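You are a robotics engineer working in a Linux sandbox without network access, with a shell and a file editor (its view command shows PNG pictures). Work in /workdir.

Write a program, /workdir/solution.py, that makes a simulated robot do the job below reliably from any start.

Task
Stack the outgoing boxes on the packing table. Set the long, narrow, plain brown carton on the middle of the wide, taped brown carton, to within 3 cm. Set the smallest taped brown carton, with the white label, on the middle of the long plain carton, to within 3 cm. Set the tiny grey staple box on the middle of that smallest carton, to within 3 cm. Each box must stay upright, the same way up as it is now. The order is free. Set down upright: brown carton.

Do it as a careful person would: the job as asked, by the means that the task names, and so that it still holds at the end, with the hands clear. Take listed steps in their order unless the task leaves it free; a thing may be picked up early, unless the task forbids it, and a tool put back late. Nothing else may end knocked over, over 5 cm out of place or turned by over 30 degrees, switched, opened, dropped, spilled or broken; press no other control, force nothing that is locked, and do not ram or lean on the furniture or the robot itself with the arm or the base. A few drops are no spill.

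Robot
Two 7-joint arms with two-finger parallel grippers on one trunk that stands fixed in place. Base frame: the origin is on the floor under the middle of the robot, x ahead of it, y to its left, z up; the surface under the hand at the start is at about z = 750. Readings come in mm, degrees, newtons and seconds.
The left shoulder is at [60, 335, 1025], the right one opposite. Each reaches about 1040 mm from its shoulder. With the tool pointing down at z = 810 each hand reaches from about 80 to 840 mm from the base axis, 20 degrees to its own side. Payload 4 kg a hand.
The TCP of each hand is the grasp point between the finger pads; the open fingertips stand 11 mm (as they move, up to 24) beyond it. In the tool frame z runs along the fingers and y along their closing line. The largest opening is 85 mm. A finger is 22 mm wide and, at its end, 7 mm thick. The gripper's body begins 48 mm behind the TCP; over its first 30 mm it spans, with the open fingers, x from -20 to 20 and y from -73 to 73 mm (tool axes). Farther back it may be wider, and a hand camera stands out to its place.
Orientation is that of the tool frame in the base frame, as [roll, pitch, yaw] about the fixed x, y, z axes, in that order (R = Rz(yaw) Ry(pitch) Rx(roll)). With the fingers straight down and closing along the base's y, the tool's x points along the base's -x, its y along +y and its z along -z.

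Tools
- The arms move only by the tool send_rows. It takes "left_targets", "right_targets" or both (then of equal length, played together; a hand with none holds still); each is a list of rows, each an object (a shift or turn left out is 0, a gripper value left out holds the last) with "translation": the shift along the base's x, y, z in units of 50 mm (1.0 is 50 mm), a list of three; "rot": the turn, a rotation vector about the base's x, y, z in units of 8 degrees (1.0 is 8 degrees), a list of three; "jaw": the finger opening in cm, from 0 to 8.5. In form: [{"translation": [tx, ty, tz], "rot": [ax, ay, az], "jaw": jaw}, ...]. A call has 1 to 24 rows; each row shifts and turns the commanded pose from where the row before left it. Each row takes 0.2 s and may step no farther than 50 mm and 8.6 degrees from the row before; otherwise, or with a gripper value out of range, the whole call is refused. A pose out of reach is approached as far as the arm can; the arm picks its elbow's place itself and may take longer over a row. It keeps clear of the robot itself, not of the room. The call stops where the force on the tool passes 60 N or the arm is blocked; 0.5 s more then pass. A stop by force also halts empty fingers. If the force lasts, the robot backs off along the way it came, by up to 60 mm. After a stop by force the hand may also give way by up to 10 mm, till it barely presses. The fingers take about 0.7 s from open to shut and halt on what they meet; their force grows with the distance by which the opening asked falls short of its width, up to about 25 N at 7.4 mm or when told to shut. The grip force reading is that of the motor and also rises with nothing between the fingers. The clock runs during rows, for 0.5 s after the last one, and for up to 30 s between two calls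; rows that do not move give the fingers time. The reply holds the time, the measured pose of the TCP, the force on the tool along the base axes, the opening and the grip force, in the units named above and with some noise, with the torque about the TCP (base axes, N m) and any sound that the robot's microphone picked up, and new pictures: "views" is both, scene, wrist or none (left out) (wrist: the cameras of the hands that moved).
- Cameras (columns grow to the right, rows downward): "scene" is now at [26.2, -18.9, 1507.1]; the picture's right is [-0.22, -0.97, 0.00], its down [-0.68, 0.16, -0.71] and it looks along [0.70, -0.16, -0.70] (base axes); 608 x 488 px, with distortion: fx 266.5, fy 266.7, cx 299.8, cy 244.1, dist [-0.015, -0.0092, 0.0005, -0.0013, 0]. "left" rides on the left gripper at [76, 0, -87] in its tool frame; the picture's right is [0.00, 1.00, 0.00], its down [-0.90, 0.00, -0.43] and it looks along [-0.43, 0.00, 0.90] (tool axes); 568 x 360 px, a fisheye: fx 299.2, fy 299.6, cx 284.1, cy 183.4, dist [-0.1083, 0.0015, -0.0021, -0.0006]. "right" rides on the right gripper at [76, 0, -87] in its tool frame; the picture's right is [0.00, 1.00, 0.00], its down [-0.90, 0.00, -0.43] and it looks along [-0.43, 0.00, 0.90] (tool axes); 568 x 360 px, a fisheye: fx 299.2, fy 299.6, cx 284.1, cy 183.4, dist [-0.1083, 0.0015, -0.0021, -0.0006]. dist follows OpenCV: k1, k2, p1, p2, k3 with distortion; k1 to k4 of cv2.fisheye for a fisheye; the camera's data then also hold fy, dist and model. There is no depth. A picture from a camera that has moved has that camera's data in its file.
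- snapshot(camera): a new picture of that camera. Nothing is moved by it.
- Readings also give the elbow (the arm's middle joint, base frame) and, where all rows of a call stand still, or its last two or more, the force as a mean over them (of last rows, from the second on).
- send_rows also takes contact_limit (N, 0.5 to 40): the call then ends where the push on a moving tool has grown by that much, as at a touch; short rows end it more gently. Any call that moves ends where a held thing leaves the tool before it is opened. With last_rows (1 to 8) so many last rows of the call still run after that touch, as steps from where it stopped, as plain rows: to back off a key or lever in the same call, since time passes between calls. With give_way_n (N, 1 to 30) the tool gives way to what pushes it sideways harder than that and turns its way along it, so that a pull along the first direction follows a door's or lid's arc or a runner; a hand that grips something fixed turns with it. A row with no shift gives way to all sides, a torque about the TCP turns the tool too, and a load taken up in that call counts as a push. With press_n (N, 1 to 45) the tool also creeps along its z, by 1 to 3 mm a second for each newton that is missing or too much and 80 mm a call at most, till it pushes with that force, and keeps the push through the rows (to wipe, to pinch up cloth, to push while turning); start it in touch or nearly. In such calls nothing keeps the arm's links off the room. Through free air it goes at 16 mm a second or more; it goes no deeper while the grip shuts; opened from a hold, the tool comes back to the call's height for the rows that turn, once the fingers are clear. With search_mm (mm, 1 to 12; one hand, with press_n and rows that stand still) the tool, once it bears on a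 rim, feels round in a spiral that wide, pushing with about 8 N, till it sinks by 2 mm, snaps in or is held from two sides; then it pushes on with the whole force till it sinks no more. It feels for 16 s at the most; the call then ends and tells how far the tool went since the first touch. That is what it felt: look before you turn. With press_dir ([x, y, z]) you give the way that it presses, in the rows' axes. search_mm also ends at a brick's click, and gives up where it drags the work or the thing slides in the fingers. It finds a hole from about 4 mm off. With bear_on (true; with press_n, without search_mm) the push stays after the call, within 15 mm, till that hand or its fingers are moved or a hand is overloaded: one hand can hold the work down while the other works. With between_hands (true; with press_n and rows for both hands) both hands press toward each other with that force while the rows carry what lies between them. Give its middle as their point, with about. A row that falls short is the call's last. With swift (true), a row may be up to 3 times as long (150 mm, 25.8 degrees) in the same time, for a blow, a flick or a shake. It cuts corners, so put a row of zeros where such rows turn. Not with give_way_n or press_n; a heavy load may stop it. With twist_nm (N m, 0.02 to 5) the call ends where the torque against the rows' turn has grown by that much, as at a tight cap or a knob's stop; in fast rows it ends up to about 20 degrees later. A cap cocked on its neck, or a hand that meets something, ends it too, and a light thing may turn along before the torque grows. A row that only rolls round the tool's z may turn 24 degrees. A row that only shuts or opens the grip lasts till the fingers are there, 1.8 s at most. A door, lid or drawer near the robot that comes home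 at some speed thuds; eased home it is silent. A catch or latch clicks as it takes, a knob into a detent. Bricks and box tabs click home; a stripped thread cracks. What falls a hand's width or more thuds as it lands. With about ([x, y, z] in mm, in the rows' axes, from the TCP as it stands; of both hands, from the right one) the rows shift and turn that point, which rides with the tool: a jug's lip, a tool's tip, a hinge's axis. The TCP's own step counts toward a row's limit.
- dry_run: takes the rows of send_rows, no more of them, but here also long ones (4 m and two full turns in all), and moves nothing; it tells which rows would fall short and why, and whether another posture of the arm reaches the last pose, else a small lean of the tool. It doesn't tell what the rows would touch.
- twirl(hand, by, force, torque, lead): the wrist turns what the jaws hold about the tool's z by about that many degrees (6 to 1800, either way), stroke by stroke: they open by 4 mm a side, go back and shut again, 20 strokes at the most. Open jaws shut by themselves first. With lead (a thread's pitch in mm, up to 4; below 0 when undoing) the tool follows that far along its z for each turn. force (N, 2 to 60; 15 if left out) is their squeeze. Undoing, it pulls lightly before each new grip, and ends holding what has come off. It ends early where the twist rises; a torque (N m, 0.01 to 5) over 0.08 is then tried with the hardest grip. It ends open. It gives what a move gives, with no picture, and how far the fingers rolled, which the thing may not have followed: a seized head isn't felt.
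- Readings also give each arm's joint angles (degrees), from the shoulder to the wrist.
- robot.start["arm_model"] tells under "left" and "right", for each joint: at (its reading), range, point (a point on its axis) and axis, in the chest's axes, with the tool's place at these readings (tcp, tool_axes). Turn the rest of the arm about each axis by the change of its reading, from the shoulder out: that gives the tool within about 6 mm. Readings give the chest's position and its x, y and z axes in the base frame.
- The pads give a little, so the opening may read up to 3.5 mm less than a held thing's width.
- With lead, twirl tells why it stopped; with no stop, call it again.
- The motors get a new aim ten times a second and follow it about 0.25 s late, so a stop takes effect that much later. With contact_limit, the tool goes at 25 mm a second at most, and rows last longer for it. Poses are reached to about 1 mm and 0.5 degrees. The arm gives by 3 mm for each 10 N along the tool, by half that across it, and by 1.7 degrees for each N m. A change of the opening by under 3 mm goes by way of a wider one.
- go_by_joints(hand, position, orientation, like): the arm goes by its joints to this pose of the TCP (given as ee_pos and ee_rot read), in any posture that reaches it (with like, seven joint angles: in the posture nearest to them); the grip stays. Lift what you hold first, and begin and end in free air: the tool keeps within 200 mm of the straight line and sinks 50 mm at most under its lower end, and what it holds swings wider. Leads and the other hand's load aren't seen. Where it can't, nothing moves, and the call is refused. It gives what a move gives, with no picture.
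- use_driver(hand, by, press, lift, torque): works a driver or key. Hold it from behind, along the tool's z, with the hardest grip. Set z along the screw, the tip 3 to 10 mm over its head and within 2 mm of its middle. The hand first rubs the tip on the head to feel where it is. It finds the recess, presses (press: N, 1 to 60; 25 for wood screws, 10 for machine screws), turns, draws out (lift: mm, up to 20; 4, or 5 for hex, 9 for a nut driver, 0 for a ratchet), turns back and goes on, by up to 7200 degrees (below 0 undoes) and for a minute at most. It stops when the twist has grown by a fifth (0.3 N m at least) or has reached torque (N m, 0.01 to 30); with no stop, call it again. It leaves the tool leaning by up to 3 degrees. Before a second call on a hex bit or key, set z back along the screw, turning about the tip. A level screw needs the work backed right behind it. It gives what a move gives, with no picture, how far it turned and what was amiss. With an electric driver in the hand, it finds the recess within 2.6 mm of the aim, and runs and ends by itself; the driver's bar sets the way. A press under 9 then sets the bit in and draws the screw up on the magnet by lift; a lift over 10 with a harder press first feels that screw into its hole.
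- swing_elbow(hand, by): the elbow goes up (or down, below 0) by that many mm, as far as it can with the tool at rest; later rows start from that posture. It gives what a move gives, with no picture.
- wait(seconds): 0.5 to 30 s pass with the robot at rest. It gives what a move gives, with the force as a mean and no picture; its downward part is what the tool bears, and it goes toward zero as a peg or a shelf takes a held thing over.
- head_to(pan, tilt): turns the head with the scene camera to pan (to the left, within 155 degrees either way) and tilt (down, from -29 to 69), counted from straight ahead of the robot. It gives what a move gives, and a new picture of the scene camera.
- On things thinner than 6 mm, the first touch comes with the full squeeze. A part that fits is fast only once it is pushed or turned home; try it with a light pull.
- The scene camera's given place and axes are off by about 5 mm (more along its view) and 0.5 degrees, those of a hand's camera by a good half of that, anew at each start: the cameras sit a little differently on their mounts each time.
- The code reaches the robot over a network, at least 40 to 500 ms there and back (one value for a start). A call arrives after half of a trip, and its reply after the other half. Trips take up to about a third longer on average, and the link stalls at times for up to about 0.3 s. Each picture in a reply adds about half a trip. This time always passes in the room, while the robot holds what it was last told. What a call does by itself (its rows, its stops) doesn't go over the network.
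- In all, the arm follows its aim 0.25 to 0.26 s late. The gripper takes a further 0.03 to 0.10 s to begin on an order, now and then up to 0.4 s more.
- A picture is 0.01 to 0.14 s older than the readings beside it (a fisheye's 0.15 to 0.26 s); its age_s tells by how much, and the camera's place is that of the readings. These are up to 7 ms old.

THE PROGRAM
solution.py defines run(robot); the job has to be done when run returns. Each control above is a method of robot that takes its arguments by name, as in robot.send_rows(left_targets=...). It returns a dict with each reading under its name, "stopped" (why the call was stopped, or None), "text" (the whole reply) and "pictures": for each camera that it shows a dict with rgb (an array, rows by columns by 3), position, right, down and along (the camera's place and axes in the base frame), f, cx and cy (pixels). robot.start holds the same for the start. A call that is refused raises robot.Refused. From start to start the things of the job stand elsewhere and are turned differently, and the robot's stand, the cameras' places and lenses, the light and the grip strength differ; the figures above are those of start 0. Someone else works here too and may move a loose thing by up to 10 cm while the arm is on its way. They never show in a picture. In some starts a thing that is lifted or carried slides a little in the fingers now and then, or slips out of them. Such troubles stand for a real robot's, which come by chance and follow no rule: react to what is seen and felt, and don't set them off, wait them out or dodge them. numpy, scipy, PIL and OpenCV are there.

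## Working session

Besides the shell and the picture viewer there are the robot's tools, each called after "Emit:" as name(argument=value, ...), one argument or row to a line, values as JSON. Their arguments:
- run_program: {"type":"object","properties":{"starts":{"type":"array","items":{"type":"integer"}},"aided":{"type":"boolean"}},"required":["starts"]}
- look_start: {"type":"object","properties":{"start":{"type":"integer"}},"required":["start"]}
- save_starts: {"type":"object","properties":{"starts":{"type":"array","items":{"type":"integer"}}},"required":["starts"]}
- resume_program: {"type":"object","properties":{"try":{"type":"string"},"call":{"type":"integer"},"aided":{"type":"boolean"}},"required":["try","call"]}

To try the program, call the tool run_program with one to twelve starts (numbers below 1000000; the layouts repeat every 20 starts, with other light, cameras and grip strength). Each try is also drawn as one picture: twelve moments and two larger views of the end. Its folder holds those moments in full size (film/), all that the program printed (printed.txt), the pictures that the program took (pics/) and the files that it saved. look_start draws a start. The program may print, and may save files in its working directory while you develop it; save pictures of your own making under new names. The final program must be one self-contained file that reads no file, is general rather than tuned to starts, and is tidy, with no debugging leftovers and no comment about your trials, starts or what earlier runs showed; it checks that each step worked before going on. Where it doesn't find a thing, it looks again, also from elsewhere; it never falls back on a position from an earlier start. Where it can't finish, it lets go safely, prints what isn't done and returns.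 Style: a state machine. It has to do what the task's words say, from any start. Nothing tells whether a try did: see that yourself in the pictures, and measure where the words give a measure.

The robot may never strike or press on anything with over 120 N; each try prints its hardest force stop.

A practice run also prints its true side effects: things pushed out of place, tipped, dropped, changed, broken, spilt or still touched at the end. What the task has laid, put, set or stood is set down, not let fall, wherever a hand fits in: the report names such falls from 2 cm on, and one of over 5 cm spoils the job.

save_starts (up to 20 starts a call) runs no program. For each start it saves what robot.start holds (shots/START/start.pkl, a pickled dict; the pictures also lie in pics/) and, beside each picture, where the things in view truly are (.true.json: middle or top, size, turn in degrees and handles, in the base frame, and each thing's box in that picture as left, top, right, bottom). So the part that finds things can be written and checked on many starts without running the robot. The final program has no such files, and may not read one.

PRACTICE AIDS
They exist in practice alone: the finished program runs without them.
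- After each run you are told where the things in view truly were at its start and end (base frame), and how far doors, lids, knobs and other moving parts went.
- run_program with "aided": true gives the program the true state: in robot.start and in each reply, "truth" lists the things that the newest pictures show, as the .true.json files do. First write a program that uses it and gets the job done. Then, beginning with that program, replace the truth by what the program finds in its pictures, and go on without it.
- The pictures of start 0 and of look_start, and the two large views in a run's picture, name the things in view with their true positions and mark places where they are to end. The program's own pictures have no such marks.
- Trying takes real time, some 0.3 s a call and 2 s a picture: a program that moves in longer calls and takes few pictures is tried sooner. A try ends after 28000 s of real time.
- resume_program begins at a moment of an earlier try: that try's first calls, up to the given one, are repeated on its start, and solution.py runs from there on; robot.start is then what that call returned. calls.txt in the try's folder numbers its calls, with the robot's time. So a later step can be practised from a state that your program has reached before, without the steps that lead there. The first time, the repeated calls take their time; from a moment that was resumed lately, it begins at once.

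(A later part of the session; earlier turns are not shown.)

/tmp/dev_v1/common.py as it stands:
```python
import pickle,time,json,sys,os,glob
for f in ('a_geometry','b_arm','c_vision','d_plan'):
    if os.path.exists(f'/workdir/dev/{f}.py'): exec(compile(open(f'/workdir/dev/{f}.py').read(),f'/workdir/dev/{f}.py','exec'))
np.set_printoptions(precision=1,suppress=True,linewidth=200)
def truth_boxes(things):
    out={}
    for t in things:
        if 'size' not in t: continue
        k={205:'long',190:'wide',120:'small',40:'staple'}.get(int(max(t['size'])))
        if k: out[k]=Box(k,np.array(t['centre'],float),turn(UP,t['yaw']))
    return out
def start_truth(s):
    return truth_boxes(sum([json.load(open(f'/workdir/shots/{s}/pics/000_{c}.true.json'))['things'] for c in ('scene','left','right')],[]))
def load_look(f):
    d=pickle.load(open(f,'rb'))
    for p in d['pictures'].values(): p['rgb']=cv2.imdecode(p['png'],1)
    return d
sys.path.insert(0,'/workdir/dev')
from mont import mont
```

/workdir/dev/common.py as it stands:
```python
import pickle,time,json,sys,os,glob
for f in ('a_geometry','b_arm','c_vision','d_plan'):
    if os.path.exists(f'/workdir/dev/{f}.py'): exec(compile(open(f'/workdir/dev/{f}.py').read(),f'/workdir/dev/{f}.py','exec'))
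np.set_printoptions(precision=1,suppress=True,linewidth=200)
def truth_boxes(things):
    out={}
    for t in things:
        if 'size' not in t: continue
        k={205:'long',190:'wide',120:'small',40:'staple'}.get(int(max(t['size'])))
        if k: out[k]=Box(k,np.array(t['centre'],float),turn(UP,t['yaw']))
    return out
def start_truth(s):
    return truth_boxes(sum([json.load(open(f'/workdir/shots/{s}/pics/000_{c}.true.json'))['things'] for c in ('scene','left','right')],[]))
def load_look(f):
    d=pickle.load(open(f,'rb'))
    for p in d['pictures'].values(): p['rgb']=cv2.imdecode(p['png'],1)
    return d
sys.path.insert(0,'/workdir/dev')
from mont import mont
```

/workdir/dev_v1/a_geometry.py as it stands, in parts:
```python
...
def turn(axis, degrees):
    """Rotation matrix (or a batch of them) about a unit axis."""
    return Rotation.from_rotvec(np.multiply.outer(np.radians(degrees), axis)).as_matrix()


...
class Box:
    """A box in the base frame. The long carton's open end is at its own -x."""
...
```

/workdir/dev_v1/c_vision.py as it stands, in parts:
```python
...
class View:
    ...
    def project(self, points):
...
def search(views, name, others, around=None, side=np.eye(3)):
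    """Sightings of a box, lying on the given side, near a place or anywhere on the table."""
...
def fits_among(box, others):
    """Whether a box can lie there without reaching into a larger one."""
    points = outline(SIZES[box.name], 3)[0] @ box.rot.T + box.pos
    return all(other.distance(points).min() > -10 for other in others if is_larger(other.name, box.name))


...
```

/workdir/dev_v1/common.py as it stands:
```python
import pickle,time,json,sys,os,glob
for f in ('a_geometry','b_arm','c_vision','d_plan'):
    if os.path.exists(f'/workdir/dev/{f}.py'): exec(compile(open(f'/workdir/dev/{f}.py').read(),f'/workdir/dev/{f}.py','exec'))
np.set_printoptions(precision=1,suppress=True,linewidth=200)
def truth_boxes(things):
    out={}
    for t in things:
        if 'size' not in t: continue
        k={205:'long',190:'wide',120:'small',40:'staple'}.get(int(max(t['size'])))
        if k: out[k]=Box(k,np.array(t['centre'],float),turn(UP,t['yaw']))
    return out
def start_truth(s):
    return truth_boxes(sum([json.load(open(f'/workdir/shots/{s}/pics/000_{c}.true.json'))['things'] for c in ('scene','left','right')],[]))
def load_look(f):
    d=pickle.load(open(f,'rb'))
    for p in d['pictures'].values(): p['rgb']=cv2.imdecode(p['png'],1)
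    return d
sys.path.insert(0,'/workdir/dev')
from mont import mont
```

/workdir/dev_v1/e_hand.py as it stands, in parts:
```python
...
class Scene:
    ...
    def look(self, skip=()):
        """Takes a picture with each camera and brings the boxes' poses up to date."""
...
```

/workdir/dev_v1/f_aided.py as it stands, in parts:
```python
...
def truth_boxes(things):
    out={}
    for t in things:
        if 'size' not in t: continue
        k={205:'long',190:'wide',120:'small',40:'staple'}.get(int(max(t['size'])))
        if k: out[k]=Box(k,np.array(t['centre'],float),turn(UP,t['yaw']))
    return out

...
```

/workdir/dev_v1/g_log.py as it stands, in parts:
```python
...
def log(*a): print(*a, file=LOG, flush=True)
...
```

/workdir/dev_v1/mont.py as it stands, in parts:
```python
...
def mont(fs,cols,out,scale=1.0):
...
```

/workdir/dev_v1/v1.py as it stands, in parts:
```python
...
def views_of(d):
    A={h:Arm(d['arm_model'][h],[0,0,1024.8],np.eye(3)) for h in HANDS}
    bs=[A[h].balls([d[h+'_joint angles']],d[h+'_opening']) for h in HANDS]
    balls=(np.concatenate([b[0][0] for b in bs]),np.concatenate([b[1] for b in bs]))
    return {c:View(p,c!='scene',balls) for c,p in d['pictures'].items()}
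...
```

```bash
cd /workdir; for s in 4 5 6; do echo == $s; sed -n '/^CARRY long/,$p' runs/014_start$s/log.txt | cut -c1-150 | head -20; done
```

```text
== 4
CARRY long 
   133.3 send l [572.1, 379.6, 985.3] [0.1, -0.2, -0.7] 2.7 24.4  
      true long [568. 292. 929. -90.   0.]
   136.2 send l [565.5, 77.5, 984.8] [-0.1, 0.3, -0.3] 2.7 23.6  
      true long [562. -10. 929. -90.   0.]
   137.4 send l [565.4, 77.5, 984.7] [0.3, 0.3, -0.2] 42.1 0.1  
      true long [562.   3. 907. -90.   3.]
LET_GO long 
   138.3 send l [565.4, 77.5, 984.6] [-0.3, 0.1, 0.1] 42.1 0.3  
   140.4 send l [533.7, 167.1, 984.2] [-0.5, -0.9, -0.3] 42.1 0.3  
      true long [535. 150. 877. -72.  55.]
   look 08 | wi [ 564. -110.  798.] y-89 q0.50 s7 e4 | lo [565.  -9. 807.] y-90 q0.00 s99 UNSEEN | sm [ 434. -340.  780.] y-90 q0.51 s6 e3 | st [ 435.
WITHDRAW long 
   151.8 send l [533.3, 166.6, 984.0] [-0.1, -0.1, -0.2] 42.1 0.6  
   155.7 go_b l [439.1, 389.8, 1200.3] [-0.1, -1.4, -0.2] 42.1 0.0  heard: thud, thud
      true long [  9. 298.  91.  77.  89.]
SURVEY long 
      true long [ -6. 294.  83.  72.  80.]
      true long [ -2. 299.  80.  69.  90.]
      true long [ -7. 303.  81.  67.  88.]
== 5
CARRY long 
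   117.0 send l [387.4, 344.5, 985.4] [0.7, 0.2, -1.4] 2.5 34.7  
      true long [386. 256. 930. -90.   0.]
   119.0 send l [453.0, 196.9, 984.9] [-0.2, 0.0, -0.6] 2.5 34.4  
      true long [451. 109. 929. -90.   0.]
   120.2 send l [453.3, 197.3, 984.9] [0.0, 0.3, -1.1] 42.0 0.4  
      true long [451. 118. 907. -91.   3.]
LET_GO long 
   121.0 send l [453.3, 197.3, 984.9] [-0.4, 0.0, -0.5] 42.0 0.4  
   123.1 send l [420.0, 287.1, 985.7] [-0.3, -0.4, -0.7] 42.0 0.6  
      true long [417. 271. 879. -83.  55.]
   look 08 | wi [513. -24. 798.] y-16 q0.51 s7 e4 | lo [453. 111. 807.] y-90 q0.00 s99 UNSEEN | sm [ 424. -250.  780.] y-90 q0.41 s14 e1 | st [ 426. -
WITHDRAW long 
   137.4 send l [419.8, 287.7, 985.6] [0.2, -0.2, -0.3] 42.0 0.4  
   140.8 go_b l [440.4, 389.8, 1199.8] [-0.4, -0.3, -0.9] 42.0 0.2  
      true long [ 514.  466. 1183.   27.  131.]
SURVEY long 
   look 09 | wi [515. -26. 798.] y-16 q0.57 s6 e4 | lo [453. 111. 807.] y-90 q0.00 s99 UNSEEN | sm [ 431. -253.  780.] y-90 q0.54 s9 e1 | st [ 430. -2
LOOK_ELSEWHERE long 
   153.1 go_b l [340.1, 174.9, 1149.8] [0.3, 0.1, -0.3] 42.0 0.1  
== 6
CARRY long 
   125.7 send l [640.6, 504.5, 985.5] [1.3, -0.1, -0.7] 2.8 19.9  
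      true long [638. 417. 930. -90.   0.]
   128.3 send l [594.6, 280.8, 985.7] [0.5, 0.3, -0.7] 2.8 19.8  
      true long [592. 193. 930. -90.   0.]
   129.7 send l [594.6, 281.3, 985.7] [-0.6, -0.2, 0.7] 42.0 0.2  
      true long [593. 202. 908. -89.   3.]
LET_GO long 
   130.7 send l [594.6, 281.3, 985.7] [-0.6, -0.3, 1.2] 42.0 0.2  
   132.9 send l [547.3, 363.8, 985.7] [-0.4, 0.3, 0.1] 42.0 0.0  
      true long [560. 333. 866. -68.  51.]
   look 08 | wi [564.  70. 798.] y-129 q0.52 s8 e3 | lo [594. 195. 807.] y-90 q0.00 s99 UNSEEN | sm [ 508. -347.  780.] y-90 q0.50 s7 e1 | st [ 508. -
WITHDRAW long 
   144.2 send l [547.4, 363.3, 984.8] [0.3, -0.5, 0.1] 42.0 0.1  
   148.1 go_b l [439.9, 389.9, 1200.3] [-0.2, -0.1, 0.5] 42.0 0.0  
      true long [526. 419. 807. -68.   0.]
SURVEY long 
   look 09 | wi [565.  65. 798.] y-129 q0.60 s6 e3 | lo [528. 425. 807.] y-68 q0.61 s9 e6 | sm [ 510. -347.  780.] y-90 q0.57 s6 e1 | st [ 510. -348. 
CHOOSE long 
HOVER long long->wide left pointing [0.67, -0.75, 0.0] closing [0.0, 0.0, 1.0]
```

```bash
cd /workdir; for s in 7 10; do echo == $s; sed -n '/^CARRY small/,$p' runs/014_start$s/log.txt | grep -v " send \| go_b " | sed 's/| wi [^|]*| lo [^|]*//' | cut -c1-150 | head -64; done
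```

```text
== 7
CARRY small 
      true small [ 483. -186. 1029.  -91.    0.]
      true staple [ 485. -188. 1068.  110.    0.]
      true small [ 520.  -88. 1029.  -91.    0.]
      true staple [ 522.  -90. 1068.  110.    0.]
      true small [ 369. -251.  785.   30.  144.]
      true staple [ 448. -370.  772.  111.  106.]
LET_GO small 
      true small [-142. -737.   35.  175.   90.]
      true staple [ 454. -396.  765.  128.   90.]
   look 17 | sm [547. -38. 989.] y-108 q0.42 s5 WRONG1369 | st [523. -90. 819.] y-70 q0.00 s99 UNSEEN  cpu 5.4
WITHDRAW small 
SURVEY small 
   look 18 | sm [546. -29. 989.] y-108 q0.32 s12 WRONG1369 | st [523. -90. 819.] y-70 q0.00 s99 UNSEEN  cpu 6.0
LOOK_ELSEWHERE small 
   look 19 | sm [524. -23. 989.] y-108 q0.31 s10 WRONG1365 | st [523. -90. 819.] y-70 q0.00 s99 UNSEEN  cpu 5.9
   look 20 | sm [530. -29. 989.] y-109 q0.22 s39 UNSEEN | st [523. -90. 819.] y-70 q0.00 s99 UNSEEN  cpu 6.1
   look 21 | sm [547. -27. 989.] y-108 q0.32 s12 WRONG1374 | st [523. -90. 819.] y-70 q0.00 s99 UNSEEN  cpu 6.3
   look 22 | sm [547. -29. 989.] y-108 q0.32 s12 WRONG1373 | st [523. -90. 819.] y-70 q0.00 s99 UNSEEN  cpu 6.5
   look 23 | sm [547. -27. 989.] y-109 q0.32 s12 WRONG1373 | st [523. -90. 819.] y-70 q0.00 s99 UNSEEN  cpu 6.1
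   look 24 | sm [511. -28. 989.] y-107 q0.29 s14 UNSEEN | st [523. -90. 819.] y-70 q0.00 s99 UNSEEN  cpu 6.2
CHOOSE small 
HOVER small small->long right pointing [0.03, 0.08, -1.0] closing [-0.95, 0.31, 0.0]
CLOSE_IN small 
   look 25 | sm [540. -42. 989.] y-108 q0.37 s5 WRONG1363 | st [523. -90. 819.] y-70 q0.00 s99 UNSEEN  cpu 6.4
CLOSE_IN small 
   look 26 | sm [537. -45. 989.] y-109 q0.42 s4 WRONG1360 | st [523. -90. 819.] y-70 q0.00 s99 UNSEEN  cpu 5.2
GRIP small 
LET_GO small 
   look 27 | sm [540. -33. 989.] y-109 q0.39 s4 WRONG1368 | st [523. -90. 819.] y-70 q0.00 s99 UNSEEN  cpu 7.0
WITHDRAW small 
SURVEY small 
   look 28 | sm [547. -27. 989.] y-108 q0.32 s12 WRONG1368 | st [523. -90. 819.] y-70 q0.00 s99 UNSEEN  cpu 6.6
LOOK_ELSEWHERE small 
   look 29 | sm [524. -23. 989.] y-107 q0.30 s11 WRONG1365 | st [523. -90. 819.] y-70 q0.00 s99 UNSEEN  cpu 7.1
   look 30 | sm [528. -19. 989.] y-108 q0.26 s34 UNSEEN | st [523. -90. 819.] y-70 q0.00 s99 UNSEEN  cpu 6.2
   look 31 | sm [548. -27. 989.] y-108 q0.31 s12 WRONG1375 | st [523. -90. 819.] y-70 q0.00 s99 UNSEEN  cpu 6.4
   look 32 | sm [547. -29. 989.] y-108 q0.32 s12 WRONG1374 | st [523. -90. 819.] y-70 q0.00 s99 UNSEEN  cpu 6.3
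   look 33 | sm [547. -27. 989.] y-108 q0.31 s12 WRONG1374 | st [523. -90. 819.] y-70 q0.00 s99 UNSEEN  cpu 7.1
   look 34 | sm [537. -26. 989.] y-109 q0.20 s34 UNSEEN | st [523. -90. 819.] y-70 q0.00 s99 UNSEEN  cpu 6.3
CHOOSE small 
HOVER small small->long right pointing [0.03, 0.08, -1.0] closing [0.95, -0.31, 0.0]
CLOSE_IN small 
   look 35 | sm [547.   2. 989.] y-109 q0.39 s5 WRONG1390 | st [523. -90. 819.] y-70 q0.00 s99 UNSEEN  cpu 6.0
CLOSE_IN small 
   look 36 | sm [549.  15. 989.] y-109 q0.46 s4 WRONG1397 | st [ 453. -403.  759.] y-48 q0.45 s13 e10  cpu 5.2
GRIP small 
LET_GO small 
   look 37 | sm [551.  20. 989.] y-109 q0.48 s4 WRONG1401 | st [ 451. -401.  759.] y-43 q0.45 s13 e8  cpu 4.2
WITHDRAW small 
SURVEY small 
   look 38 | sm [538.  36. 989.] y-105 q0.28 s22 UNSEEN | st [ 462. -403.  759.] y-63 q0.29 s22 UNSEEN  cpu 7.2
LOOK_ELSEWHERE small 
   look 39 | sm [539.  -9. 989.] y-108 q0.43 s6 WRONG1380 | st [ 461. -402.  759.] y-59 q0.29 s18 UNSEEN  cpu 6.0
   look 40 | sm [530. -21. 989.] y-104 q0.30 s17 UNSEEN | st [ 461. -398.  759.] y-58 q0.34 s16 e10  cpu 7.9
CHOOSE small 
HOVER staple staple->small right pointing [-0.05, 0.07, -1.0] closing [-0.85, -0.53, 0.0]
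CLOSE_IN staple 
   look 41 | sm [536. -23. 989.] y-108 q0.23 s37 UNSEEN | st [ 461. -400.  759.] y-73 q0.34 s15 e10  cpu 7.2
CLOSE_IN staple 
   look 42 | sm [529. -15. 989.] y-109 q0.26 s33 UNSEEN | st [ 460. -402.  759.] y-74 q0.31 s13 e11  cpu 6.0
GRIP staple 
LET_GO staple 
   look 43 | sm [536. -23. 989.] y-108 q0.23 s37 UNSEEN | st [ 462. -402.  759.] y-72 q0.31 s13 e11  cpu 6.4
== 10
CARRY small 
      true small [ 516. -212. 1034.  -90.    0.]
      true staple [ 515. -210. 1073. -166.    0.]
      true small [ 530. -110. 1032.  -90.    0.]
      true staple [ 530. -109. 1071. -166.    0.]
      true long [ 577. -127.  877. -120.   58.]
      true small [ 570. -307.  820.   96.  115.]
      true staple [ 597. -347.  773. -154.   97.]
LET_GO small 
      true long [ 691. -193.  800. -174.   90.]
      true small [ 782. -727.   31.   -3.  180.]
      true staple [ 698. -493.  470.   34.   90.]
      true small [ 787. -726.   30.   -3.  180.]
   look 13 | sm [ 530. -109.  780.] y-90 q0.00 s99 UNSEEN | st [ 527. -108.  819.] y-166 q0.00 s99 UNSEEN  cpu 9.6
WITHDRAW small 
SURVEY small 
   look 14 | sm [ 530. -109.  780.] y-90 q0.00 s99 UNSEEN | st [ 525. -103.  819.] y-168 q0.38 s15 WRONG551  cpu 6.3
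LOOK_ELSEWHERE small 
   look 15 | sm [ 530. -109.  780.] y-90 q0.00 s99 UNSEEN | st [ 525. -103.  819.] y-168 q0.00 s99 UNSEEN  cpu 8.3
   look 16 | sm [515.   2. 875.] y-162 q0.42 s11 | st [ 525. -103.  819.] y-168 q0.00 s99 UNSEEN  cpu 6.0
CHOOSE small 
HOVER small small->None right pointing [0.16, 0.05, -0.98] closing [0.31, -0.95, 0.0]
CLOSE_IN small 
   look 17 | sm [523.   1. 875.] y-162 q0.42 s6 | st [ 525. -103.  819.] y-168 q0.00 s99 UNSEEN  cpu 6.1
CLOSE_IN small 
   look 18 | sm [533.   0. 875.] y-162 q0.41 s6 | st [ 525. -103.  819.] y-168 q0.00 s99 UNSEEN  cpu 7.4
GRIP small 
LET_GO small 
   look 19 | sm [542.   0. 875.] y-162 q0.39 s6 | st [ 525. -103.  819.] y-168 q0.00 s99 UNSEEN  cpu 8.5
WITHDRAW small 
SURVEY small 
   look 20 | sm [517.   4. 875.] y-162 q0.34 s11 WRONG1148 | st [ 525. -102.  819.] y-168 q0.39 s15 WRONG551  cpu 8.2
CHOOSE small 
HOVER small small->None left pointing [0.32, 0.11, -0.94] closing [-0.31, 0.95, 0.0]
CLOSE_IN small 
   look 21 | sm [511.  -7. 875.] y-162 q0.34 s9 WRONG1143 | st [ 525. -102.  819.] y-168 q0.00 s99 UNSEEN  cpu 6.4
CLOSE_IN small 
   look 22 | sm [492. -20. 875.] y-162 q0.37 s7 WRONG1140 | st [ 525. -102.  819.] y-168 q0.33 s16 WRONG551  cpu 8.8
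CLOSE_IN small 
   look 23 | sm [482. -40. 875.] y-162 q0.42 s5 WRONG1130 | st [ 525. -102.  819.] y-168 q0.00 s99 UNSEEN  cpu 5.0
CLOSE_IN small 
   look 24 | sm [477. -37. 875.] y-162 q0.46 s4 WRONG1134 | st [ 525. -102.  819.] y-168 q0.00 s99 UNSEEN  cpu 5.0
GRIP small 
LET_GO small 
   look 25 | sm [476. -46. 875.] y-162 q0.43 s5 WRONG1128 | st [ 525. -102.  819.] y-168 q0.00 s99 UNSEEN  cpu 9.5
WITHDRAW small 
SURVEY small 
   look 26 | sm [497. -58. 875.] y-164 q0.27 s13 UNSEEN | st [ 525. -102.  819.] y-168 q0.39 s15 WRONG551  cpu 6.8
LOOK_ELSEWHERE small 
   look 27 | sm [523.  -1. 875.] y-163 q0.44 s9 WRONG1144 | st [ 525. -102.  819.] y-168 q0.00 s99 UNSEEN  cpu 5.6
CHOOSE small 
HOVER small small->None left pointing [0.4, 0.13, -0.91] closing [0.3, -0.95, 0.0]
CLOSE_IN small 
   look 28 | sm [556. -30. 875.] y-162 q0.42 s7 | st [ 525. -103.  819.] y-169 q0.36 s17 WRONG551  cpu 5.8
CLOSE_IN small 
   look 29 | sm [563. -34. 875.] y-162 q0.41 s5 | st [ 525. -104.  819.] y-171 q0.26 s17 UNSEEN  cpu 6.9
GRIP small 
LET_GO small 
   look 30 | sm [565. -33. 875.] y-162 q0.41 s5 | st [ 525. -105.  819.] y-167 q0.25 s17 UNSEEN  cpu 9.7
WITHDRAW small 
SURVEY small 
   look 31 | sm [552. -41. 875.] y-164 q0.36 s13 WRONG1113 | st [ 526. -104.  819.] y-167 q0.38 s15 WRONG551  cpu 7.3
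CHOOSE small 
HOVER small small->None left pointing [0.55, 0.16, -0.82] closing [-0.28, 0.96, 0.0]
```

```bash
cd /workdir; cat dev/show.py; sed -n '/^CARRY small/,$p' runs/014_start9/log.txt | sed 's/| wi [^|]*| lo [^|]*//' | cut -c1-150 | head -30
```

```text
exec(open('dev/v1.py').read().split("if __name__")[0])
# show.py look.pkl name [zoom] : crops round the box, truth green, belief magenta
ims=[]
name=sys.argv[1]; R=int(sys.argv[2])
for f in sys.argv[3:]:
    d=load_look(f); V=views_of(d); T=truth_boxes(d['truth']); B={n:Box(n,*v) for n,v in d['belief'].items()}
    ref=(T.get(name) or B[name])
    for c,v in V.items():
        im=d['pictures'][c]['rgb'][...,::-1].copy(); u=v.project(ref.pos[None,None])[0,0].astype(int)
        k=240//R
        M=np.float32([[k,0,240-k*u[0]],[0,k,240-k*u[1]]])
        big=cv2.warpAffine(im,M,(480,480),flags=cv2.INTER_CUBIC)
        for D,col in ((T,(0,255,0)),(B,(255,0,255))):
            if name in D:
                b=D[name]; uv=v.project(outline(SIZES[name],12)[0]@b.rot.T+b.pos).reshape(12,-1,2)*k+M[:,2]
                cv2.polylines(big,[(p*8).astype(np.int32) for p in uv],False,col,1,cv2.LINE_AA,3)
        cv2.putText(big,f[9:]+' '+c,(3,14),0,0.5,(0,255,255),1); ims.append(big)
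        for lab,D in (('true',T),('belief',B)):
            if name in D:
                s=measure([v],D[name],[b for n,b in B.items() if n!=name]); print(f[9:],c,lab,'q%.2f v%.2f'%(s.quality,s.in_sight))
mont(ims,3,'pics/w.png')
CARRY small 
   256.9 send r [510.7, -268.5, 1044.7] [-0.4, -1.0, -1.2] 69.0 21.5  
      true small [ 511. -272. 1032.  -90.    0.]
      true staple [ 511. -271. 1071.   -9.    0.]
   259.1 send r [528.3, -77.5, 1045.0] [-0.8, -0.1, -2.5] 69.0 21.9  
      true small [ 529.  -81. 1032.  -90.    0.]
      true staple [ 529.  -80. 1071.   -9.    0.]
   260.1 send r [528.3, -77.6, 1045.0] [0.2, -0.3, 0.1] 85.0 0.0  heard: thud, thud
      true small [ 681.  -58.  785. -163.   90.]
      true staple [ 550. -196.  759.   35.    0.]
LET_GO small 
   260.9 send r [528.3, -77.6, 1044.7] [0.7, -1.6, -0.3] 85.0 0.0  
   262.7 send r [528.6, -83.4, 1113.8] [-0.6, 0.2, -0.1] 85.0 0.1  
   look 17 | sm [535.  16. 989.] y-81 q0.42 s5 WRONG262 | st [ 550. -193.  759.] y34 q0.55 s6 e3  cpu 4.3
WITHDRAW small 
   268.5 send r [529.1, -84.0, 1128.5] [-0.6, 0.3, -0.2] 85.0 0.0  
   279.8 go_b r [439.9, -389.8, 1200.1] [-0.2, -0.1, -1.0] 85.0 0.0  
SURVEY small 
   look 18 | sm [686. -62. 780.] y-163 q0.42 s12 e8 | st [ 551. -196.  759.] y36 q0.60 s7 e3  cpu 7.0
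CHOOSE small 
HOVER staple staple->small right pointing [0.14, 0.1, -0.98] closing [-0.55, 0.83, 0.0]
   310.9 go_b r [522.5, -211.9, 1069.4] [1.3, -0.3, -0.5] 85.0 0.0  
   311.9 send r [522.5, -212.0, 1069.5] [-0.1, 0.6, 0.4] 62.2 0.1  
CLOSE_IN staple 
   look 19 | sm [686. -59. 780.] y-159 q0.38 s11 e7 | st [ 551. -195.  759.] y35 q0.59 s6 e2  cpu 5.3
   327.4 send r [539.9, -202.1, 843.0] [0.9, -0.7, -0.4] 62.2 0.1  
CLOSE_IN staple 
   look 20 | sm [683. -58. 780.] y-163 q0.46 s14 e7 | st [ 550. -196.  759.] y36 q0.53 s4 e1  cpu 3.6
   332.6 send r [538.9, -203.8, 842.8] [-0.4, -0.7, 0.0] 62.2 0.1  
GRIP staple 
```

```bash
cd /workdir; cat > dev/slips.py <<'EOF'
import sys,re,glob,numpy as np
num=lambda s:[float(x) for x in re.findall(r'-?\d+\.?\d*',s)]
runs=0; carries=0
for d in sys.argv[1:]:
    try: L=open(d+'/log.txt').read().split('\n')
    except: continue
    runs+=1
    idx=[i for i,l in enumerate(L) if l[:1].isupper()]
    for a,b in zip(idx,idx[1:]):
        st=L[a].split()
        if st[0] in('CARRY','SET_DOWN'):
            carries+=st[0]=='CARRY'
            body=L[a+1:b]
            sends=[l for l in body if ' send ' in l]
            lost=[k for k,l in enumerate(sends) if 'left' in l.split('stopped')[-1] and ('held' in l or 'slip' in l)] 
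            nxt=L[b].split()[0]
            if (st[0]=='CARRY' and nxt=='LET_GO') or (st[0]=='SET_DOWN' and nxt=='LET_GO' and 'changed by' not in sends[-1]):
                prev=[l for l in L[:a] if ' send ' in l][-1]
                p0=np.array(num(prev)[1:4]); p=np.array(num(sends[-1])[1:4])
                tr=[l.strip() for l in body if 'true '+st[1] in l]
                print(d[5:],st,'call',len(sends),'moved',(p-p0).round(),tr[-1:] )
print(runs,'runs',carries,'carries')
EOF
python3 dev/slips.py runs/0{08,09,10,11,13}_*
```

```text
009_start12 ['CARRY', 'staple'] call 1 moved [ 0.  0. 87.] ['true staple [716.  56. 759. -72.   0.]']
009_start12 ['CARRY', 'staple'] call 2 moved [-180. -132.   88.] ['true staple [618. -21. 759. -69.   0.]']
009_start14 ['CARRY', 'staple'] call 1 moved [  1.   2. 122.] ['true staple [ 857.  -23.  759. -142.    0.]']
009_start14 ['CARRY', 'long'] call 1 moved [  1.   0. 125.] ['true long [674. 384. 807. -86.   0.]']
009_start17 ['CARRY', 'staple'] call 1 moved [  0.   0. 123.] []
009_start19 ['CARRY', 'staple'] call 1 moved [ 0.  0. 87.] []
009_start3 ['CARRY', 'staple'] call 2 moved [-164. -148.  123.] ['true staple [706. -41. 759.  52.   0.]']
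009_start6 ['CARRY', 'staple'] call 2 moved [-101.  -81.   88.] ['true staple [ 751. -165.  759.   27.    0.]']
009_start7 ['CARRY', 'staple'] call 2 moved [-243. -159.  123.] ['true staple [ 574. -140.  759.  111.    0.]']
009_start7 ['CARRY', 'staple'] call 1 moved [ 0. -0. 87.] []
009_start7 ['CARRY', 'small'] call 1 moved [  1.   2. 121.] []
009_start9 ['CARRY', 'small'] call 1 moved [  0.   0. 113.] []
010_start19 ['CARRY', 'long'] call 2 moved [  77. -233.  123.] ['true long [532. 289. 807. -94.   0.]']
010_start7 ['CARRY', 'staple'] call 1 moved [  0.   0. 122.] []
010_start7 ['CARRY', 'staple'] call 2 moved [-161.  -94.  122.] ['true staple [661. -82. 759. 110.   0.]']
011_start33 ['CARRY', 'staple'] call 3 moved [-290. -225.   87.] ['true staple [465. -10. 759.  53.   0.]']
011_start39 ['CARRY', 'long'] call 1 moved [  0.   2. 124.] ['true long [581. 472. 807. -92.   0.]']
50 runs 173 carries
```

```bash
cd /workdir; python3 - <<'EOF'
import re,glob,numpy as np,collections
D=collections.defaultdict(list)
for f in sum([glob.glob(f'runs/0{n}_*/log.txt') for n in ('09','10','11','13')],[]):
    st=''
    for l in open(f):
        if l[:1].isupper(): st=l.split()[0]
        if ' look ' in l:
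            for part in l.split('|')[1:]:
                m=re.search(r'(\w\w) \[.*q([\d.]+) s\d+ (\w*)',part)
                if m: D[(st if st=='SURVEY' else 'other',m[1], 'ok' if m[3][:1]=='e' else re.sub(r'\d','',m[3]))].append(float(m[2]))
for k in sorted(D): v=np.array(D[k]); print(k,len(v),np.percentile(v,[0,1,5,50,100]).round(2))
EOF
```

```text
('SURVEY', 'lo', 'ok') 217 [0.5  0.52 0.56 0.63 0.7 ]
('SURVEY', 'sm', 'ok') 217 [0.47 0.47 0.51 0.58 0.67]
('SURVEY', 'st', 'WRONG') 1 [0.53 0.53 0.53 0.53 0.53]
('SURVEY', 'st', 'ok') 216 [0.39 0.4  0.42 0.53 0.67]
('SURVEY', 'wi', 'ok') 217 [0.46 0.47 0.5  0.6  0.72]
('other', 'lo', 'ok') 608 [0.43 0.48 0.54 0.62 0.73]
('other', 'sm', 'ok') 611 [0.41 0.43 0.46 0.57 0.71]
('other', 'st', 'WRONG') 10 [0.39 0.39 0.39 0.48 0.52]
('other', 'st', 'ok') 556 [0.34 0.38 0.41 0.53 0.69]
('other', 'wi', 'ok') 661 [0.31 0.4  0.46 0.59 0.71]
```

```bash
cd /workdir; cat > dev/crop.py <<'EOF'
exec(open('dev/v1.py').read().split("if __name__")[0])
# crop.py name radius look.pkl:cam ...
ims=[]; name=sys.argv[1]; R=int(sys.argv[2])
for a in sys.argv[3:]:
    f,c=a.split(':'); d=load_look(f); V=views_of(d); T=truth_boxes(d['truth'])
    im=d['pictures'][c]['rgb'][...,::-1].copy(); u=V[c].project(T[name].pos[None,None])[0,0].astype(int); k=200//R
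    big=cv2.warpAffine(im,np.float32([[k,0,200-k*u[0]],[0,k,200-k*u[1]]]),(400,400),flags=cv2.INTER_CUBIC)
    cv2.putText(big,a[9:],(3,14),0,0.5,(0,255,255),1); ims.append(big)
mont(ims,3,'pics/w.png')
EOF
python3 dev/crop.py staple 50 runs/014_start7/look_41.pkl:right runs/014_start7/look_42.pkl:right runs/014_start7/look_43.pkl:right runs/014_start13/look_03.pkl:left runs/014_start13/look_02.pkl:left runs/014_start7/look_02.pkl:left
```

```text
(no output)
```

View /workdir/pics/w.png

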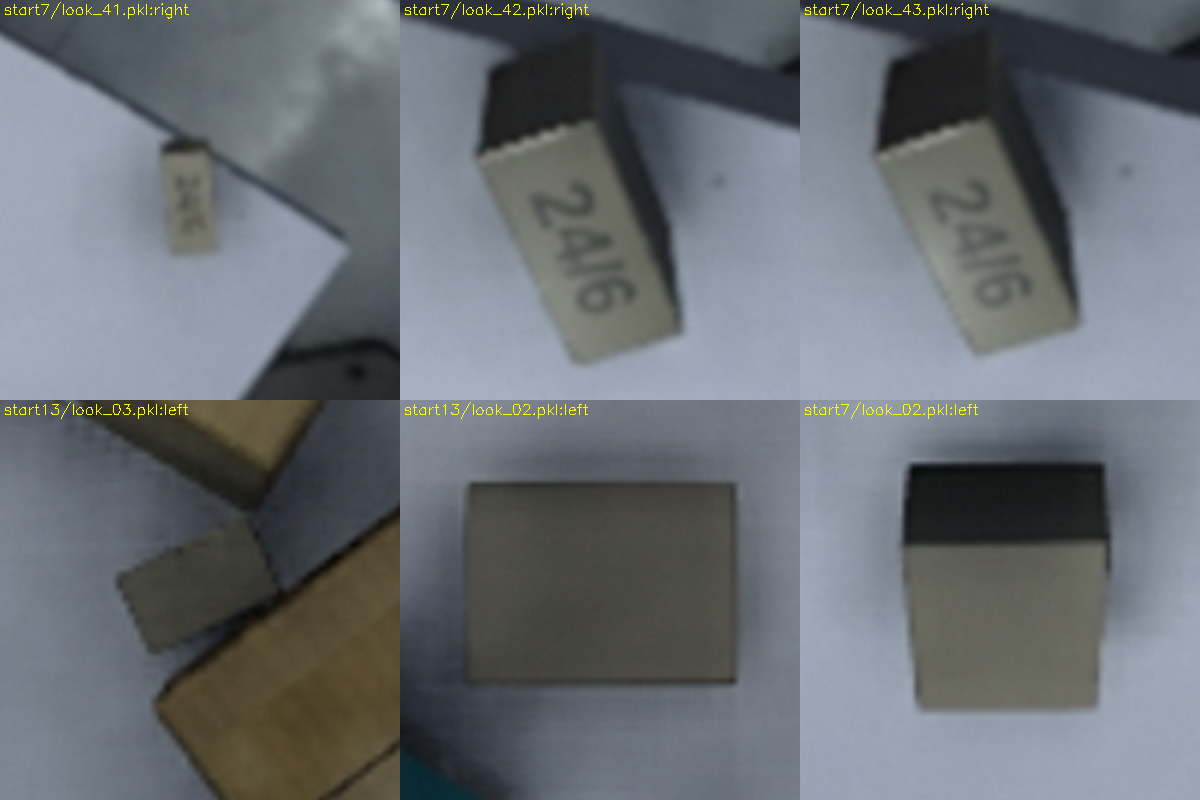

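```bash
cd /workdir; sed -n 1,30p dev/v1.py; cat > dev/v10.py <<'EOF'
exec(open('dev/v1.py').read().split("if __name__")[0])
SIDES=(turn(np.eye(3)[0],90),turn(np.eye(3)[1],90))
for f in sys.argv[1:]:
    d=load_look(f)
    V=list(views_of(d).values()); B={n:Box(n,*v) for n,v in d['belief'].items()}
    T={}
    for t in d['truth']:
        if 'size' in t and (k:={205:'long',190:'wide',120:'small',40:'staple'}.get(int(max(t['size'])))): T[k]=t
    G={n:b for n,b in truth_boxes(d['truth']).items() if T[n]['tilt']<5}
    line=f[5:]+' '+d['tag'].split()[0]
    for n in ('long','small','staple'):
        if n not in T or T[n]['centre'][2]<740: continue
        if T[n]['centre'][2]>830 and T[n]['tilt']<5 and n!='staple': continue
        others=[b for k,b in G.items() if k!=n]; c=np.array(T[n]['centre'])
        sc=[max([s.score for s in search(V,n,others,c,side) if fits_among(s.box,others)],default=0) for side in (np.eye(3),*SIDES)]
        line+=' | %s tilt %d %.2f %.2f %.2f d=%.2f'%(n,T[n]['tilt'],*sc,max(sc[1:])-sc[0])
    print(line,flush=True)
EOF
python3 dev/v10.py runs/014_start7/look_{18,36,37,38,39,40,41,42,43}.pkl runs/014_start13/look_0{3,4,5}.pkl > /tmp/a0 & python3 dev/v10.py runs/014_start9/look_{17,18,19,20}.pkl runs/014_start10/look_{13,14,15,16,20}.pkl > /tmp/a1; wait; cat /tmp/a0 /tmp/a1
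```

```text
exec(open('dev/common.py').read())
def views_of(d):
    A={h:Arm(d['arm_model'][h],[0,0,1024.8],np.eye(3)) for h in HANDS}
    bs=[A[h].balls([d[h+'_joint angles']],d[h+'_opening']) for h in HANDS]
    balls=(np.concatenate([b[0][0] for b in bs]),np.concatenate([b[1] for b in bs]))
    return {c:View(p,c!='scene',balls) for c,p in d['pictures'].items()}
def draw(im,v,b,col):
    P=outline(SIZES[b.name],12)[0]@b.rot.T+b.pos
    uv=v.project(P).reshape(12,-1,2)
    cv2.polylines(im,[(u*8).astype(np.int32) for u in uv],False,col,1,cv2.LINE_AA,3)
if __name__=='__main__':
    ims=[]
    for run,k,c in (('005_start5',0,'right'),('005_start8',12,'right'),('005_start7',4,'left'),('005_start3',7,'scene')):
        d=load_look(f'runs/{run}/look_{k:02d}.pkl'); t=time.time(); V=views_of(d); print(time.time()-t); v=V[c]
        im=d['pictures'][c]['rgb'][...,::-1].copy()
        im[v.clear_range<5000]=im[v.clear_range<5000]//2+np.uint8([0,0,100])
        for b in truth_boxes(d['truth']).values(): draw(im,v,b,(0,255,0))
        ims+=[im[-360:,:568] if c!='scene' else im[40:400,:568]]+[cv2.cvtColor((v.layers[...,i]*255).astype(np.uint8),cv2.COLOR_GRAY2BGR)[(40 if c=='scene' else 0):,:568][:360] for i in (2,3)]
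    mont(ims,3,'pics/w.png',0.9)
014_start7/look_18.pkl SURVEY | staple tilt 90 0.30 0.36 0.36 d=0.07
014_start7/look_36.pkl CLOSE_IN | staple tilt 90 0.45 0.51 0.47 d=0.06
014_start7/look_37.pkl LET_GO | staple tilt 90 0.44 0.50 0.48 d=0.06
014_start7/look_38.pkl SURVEY | staple tilt 90 0.29 0.36 0.36 d=0.07
014_start7/look_39.pkl LOOK_ELSEWHERE | staple tilt 90 0.29 0.38 0.37 d=0.08
014_start7/look_40.pkl LOOK_ELSEWHERE | staple tilt 90 0.35 0.47 0.43 d=0.12
014_start7/look_41.pkl CLOSE_IN | staple tilt 90 0.35 0.47 0.43 d=0.13
014_start7/look_42.pkl CLOSE_IN | staple tilt 90 0.32 0.47 0.42 d=0.15
014_start7/look_43.pkl LET_GO | staple tilt 90 0.33 0.46 0.40 d=0.13
014_start13/look_03.pkl LET_GO | long tilt 0 0.58 0.53 0.29 d=-0.05 | small tilt 0 0.66 0.48 0.47 d=-0.19 | staple tilt 90 0.27 0.40 0.41 d=0.14
014_start13/look_04.pkl SURVEY | long tilt 0 0.60 0.45 0.31 d=-0.15 | small tilt 0 0.64 0.47 0.46 d=-0.17 | staple tilt 90 0.00 0.39 0.48 d=0.48
014_start13/look_05.pkl LOOK_ELSEWHERE | long tilt 0 0.60 0.44 0.28 d=-0.16 | small tilt 0 0.58 0.47 0.35 d=-0.11 | staple tilt 90 0.42 0.46 0.48 d=0.06
014_start9/look_17.pkl LET_GO | small tilt 90 0.42 0.50 0.22 d=0.08 | staple tilt 0 0.55 0.44 0.38 d=-0.11
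014_start9/look_18.pkl SURVEY | small tilt 90 0.42 0.47 0.26 d=0.05 | staple tilt 0 0.60 0.46 0.47 d=-0.13
014_start9/look_19.pkl CLOSE_IN | small tilt 90 0.41 0.50 0.28 d=0.09 | staple tilt 0 0.59 0.37 0.42 d=-0.18
014_start9/look_20.pkl CLOSE_IN | small tilt 90 0.46 0.45 0.25 d=-0.00 | staple tilt 0 0.53 0.28 0.35 d=-0.18
014_start10/look_13.pkl LET_GO | long tilt 90 0.47 0.64 0.35 d=0.17
014_start10/look_14.pkl SURVEY | long tilt 90 0.51 0.66 0.30 d=0.15
014_start10/look_15.pkl LOOK_ELSEWHERE | long tilt 90 0.46 0.65 0.35 d=0.19
014_start10/look_16.pkl LOOK_ELSEWHERE | long tilt 90 0.47 0.64 0.28 d=0.16
014_start10/look_20.pkl SURVEY | long tilt 90 0.50 0.66 0.30 d=0.15
```

```bash
cd /workdir; python3 - <<'EOF' > /tmp/surveys
import glob,re
for f in sorted(sum([glob.glob(f'runs/0{n}_*/log.txt') for n in ('09','10','11','13')],[])):
    st=''
    for l in open(f):
        if l[:1].isupper(): st=l.split()[0]
        if ' look ' in l and st=='SURVEY': print(f[:-7]+'look_%s.pkl'%l.split()[1])
EOF
wc -l /tmp/surveys; (python3 dev/v10.py $(sed -n '1~4p' /tmp/surveys) $(sed -n '2~6p' /tmp/surveys) > /tmp/a0 & python3 dev/v10.py $(sed -n '3~4p' /tmp/surveys) $(sed -n '4~6p' /tmp/surveys) > /tmp/a1; wait); python3 - <<'EOF'
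import re,collections,numpy as np
D=collections.defaultdict(list)
for l in open('/tmp/a0').readlines()+open('/tmp/a1').readlines():
    for m in re.finditer(r'(\w+) tilt 0 \S+ \S+ \S+ d=(\S+)',l):
        D[m[1]].append(float(m[2]))
        if float(m[2])>-0.02: print(l.split()[0],m[0])
for k,v in D.items(): print(k,len(v),np.percentile(v,[50,90,95,99,100]).round(2))
EOF
```

```text
217 /tmp/surveys
009_start14/look_00.pkl small tilt 0 0.52 0.52 0.34 d=0.00
009_start14/look_18.pkl small tilt 0 0.48 0.51 0.23 d=0.02
009_start17/look_04.pkl small tilt 0 0.50 0.49 0.26 d=-0.01
010_start14/look_05.pkl small tilt 0 0.52 0.52 0.33 d=0.00
011_start26/look_05.pkl staple tilt 0 0.40 0.36 0.41 d=0.02
011_start27/look_05.pkl staple tilt 0 0.46 0.44 0.44 d=-0.01
011_start34/look_00.pkl small tilt 0 0.53 0.54 0.28 d=0.01
011_start37/look_14.pkl small tilt 0 0.45 0.47 0.24 d=0.02
011_start39/look_09.pkl staple tilt 0 0.42 0.44 0.40 d=0.01
011_start54/look_05.pkl small tilt 0 0.49 0.51 0.24 d=0.02
013_start214/look_04.pkl small tilt 0 0.53 0.52 0.33 d=-0.01
009_start14/look_04.pkl small tilt 0 0.53 0.52 0.33 d=-0.00
011_start26/look_10.pkl staple tilt 0 0.40 0.40 0.41 d=0.01
011_start36/look_14.pkl small tilt 0 0.53 0.52 0.24 d=-0.01
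011_start54/look_00.pkl small tilt 0 0.51 0.52 0.31 d=0.00
013_start214/look_00.pkl small tilt 0 0.53 0.52 0.33 d=-0.01
013_start219/look_11.pkl staple tilt 0 0.41 0.48 0.43 d=0.06
009_start14/look_09.pkl small tilt 0 0.51 0.51 0.24 d=0.01
009_start19/look_09.pkl staple tilt 0 0.42 0.43 0.41 d=0.01
010_start19/look_18.pkl staple tilt 0 0.42 0.38 0.40 d=-0.01
010_start2/look_10.pkl staple tilt 0 0.40 0.42 0.43 d=0.02
011_start34/look_10.pkl small tilt 0 0.52 0.54 0.25 d=0.02
011_start37/look_05.pkl small tilt 0 0.48 0.51 0.26 d=0.03
013_start214/look_13.pkl small tilt 0 0.53 0.53 0.22 d=-0.01
013_start217/look_05.pkl small tilt 0 0.49 0.51 0.24 d=0.02
013_start218/look_05.pkl staple tilt 0 0.44 0.46 0.44 d=0.02
009_start14/look_13.pkl small tilt 0 0.50 0.51 0.26 d=0.01
010_start14/look_00.pkl small tilt 0 0.52 0.52 0.33 d=-0.01
011_start34/look_05.pkl small tilt 0 0.52 0.53 0.24 d=0.01
011_start37/look_00.pkl small tilt 0 0.53 0.52 0.30 d=-0.01
011_start39/look_05.pkl staple tilt 0 0.42 0.43 0.38 d=0.01
011_start54/look_10.pkl small tilt 0 0.51 0.53 0.25 d=0.02
013_start217/look_00.pkl small tilt 0 0.54 0.53 0.25 d=-0.01
013_start218/look_11.pkl staple tilt 0 0.43 0.40 0.44 d=0.01
long 98 [-0.18 -0.13 -0.13 -0.12 -0.11]
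small 138 [-0.08  0.    0.01  0.02  0.03]
staple 181 [-0.08 -0.04 -0.01  0.02  0.06]
```

```bash
cd /workdir; python3 dev/crop.py long 66 runs/013_start212/look_00.pkl:left runs/013_start212/look_00.pkl:right runs/013_start212/look_00.pkl:scene runs/013_start217/look_00.pkl:left runs/013_start217/look_00.pkl:right runs/013_start219/look_00.pkl:left runs/013_start222/look_00.pkl:left runs/013_start222/look_00.pkl:right runs/013_start219/look_06.pkl:left
```

```text
(no output)
```

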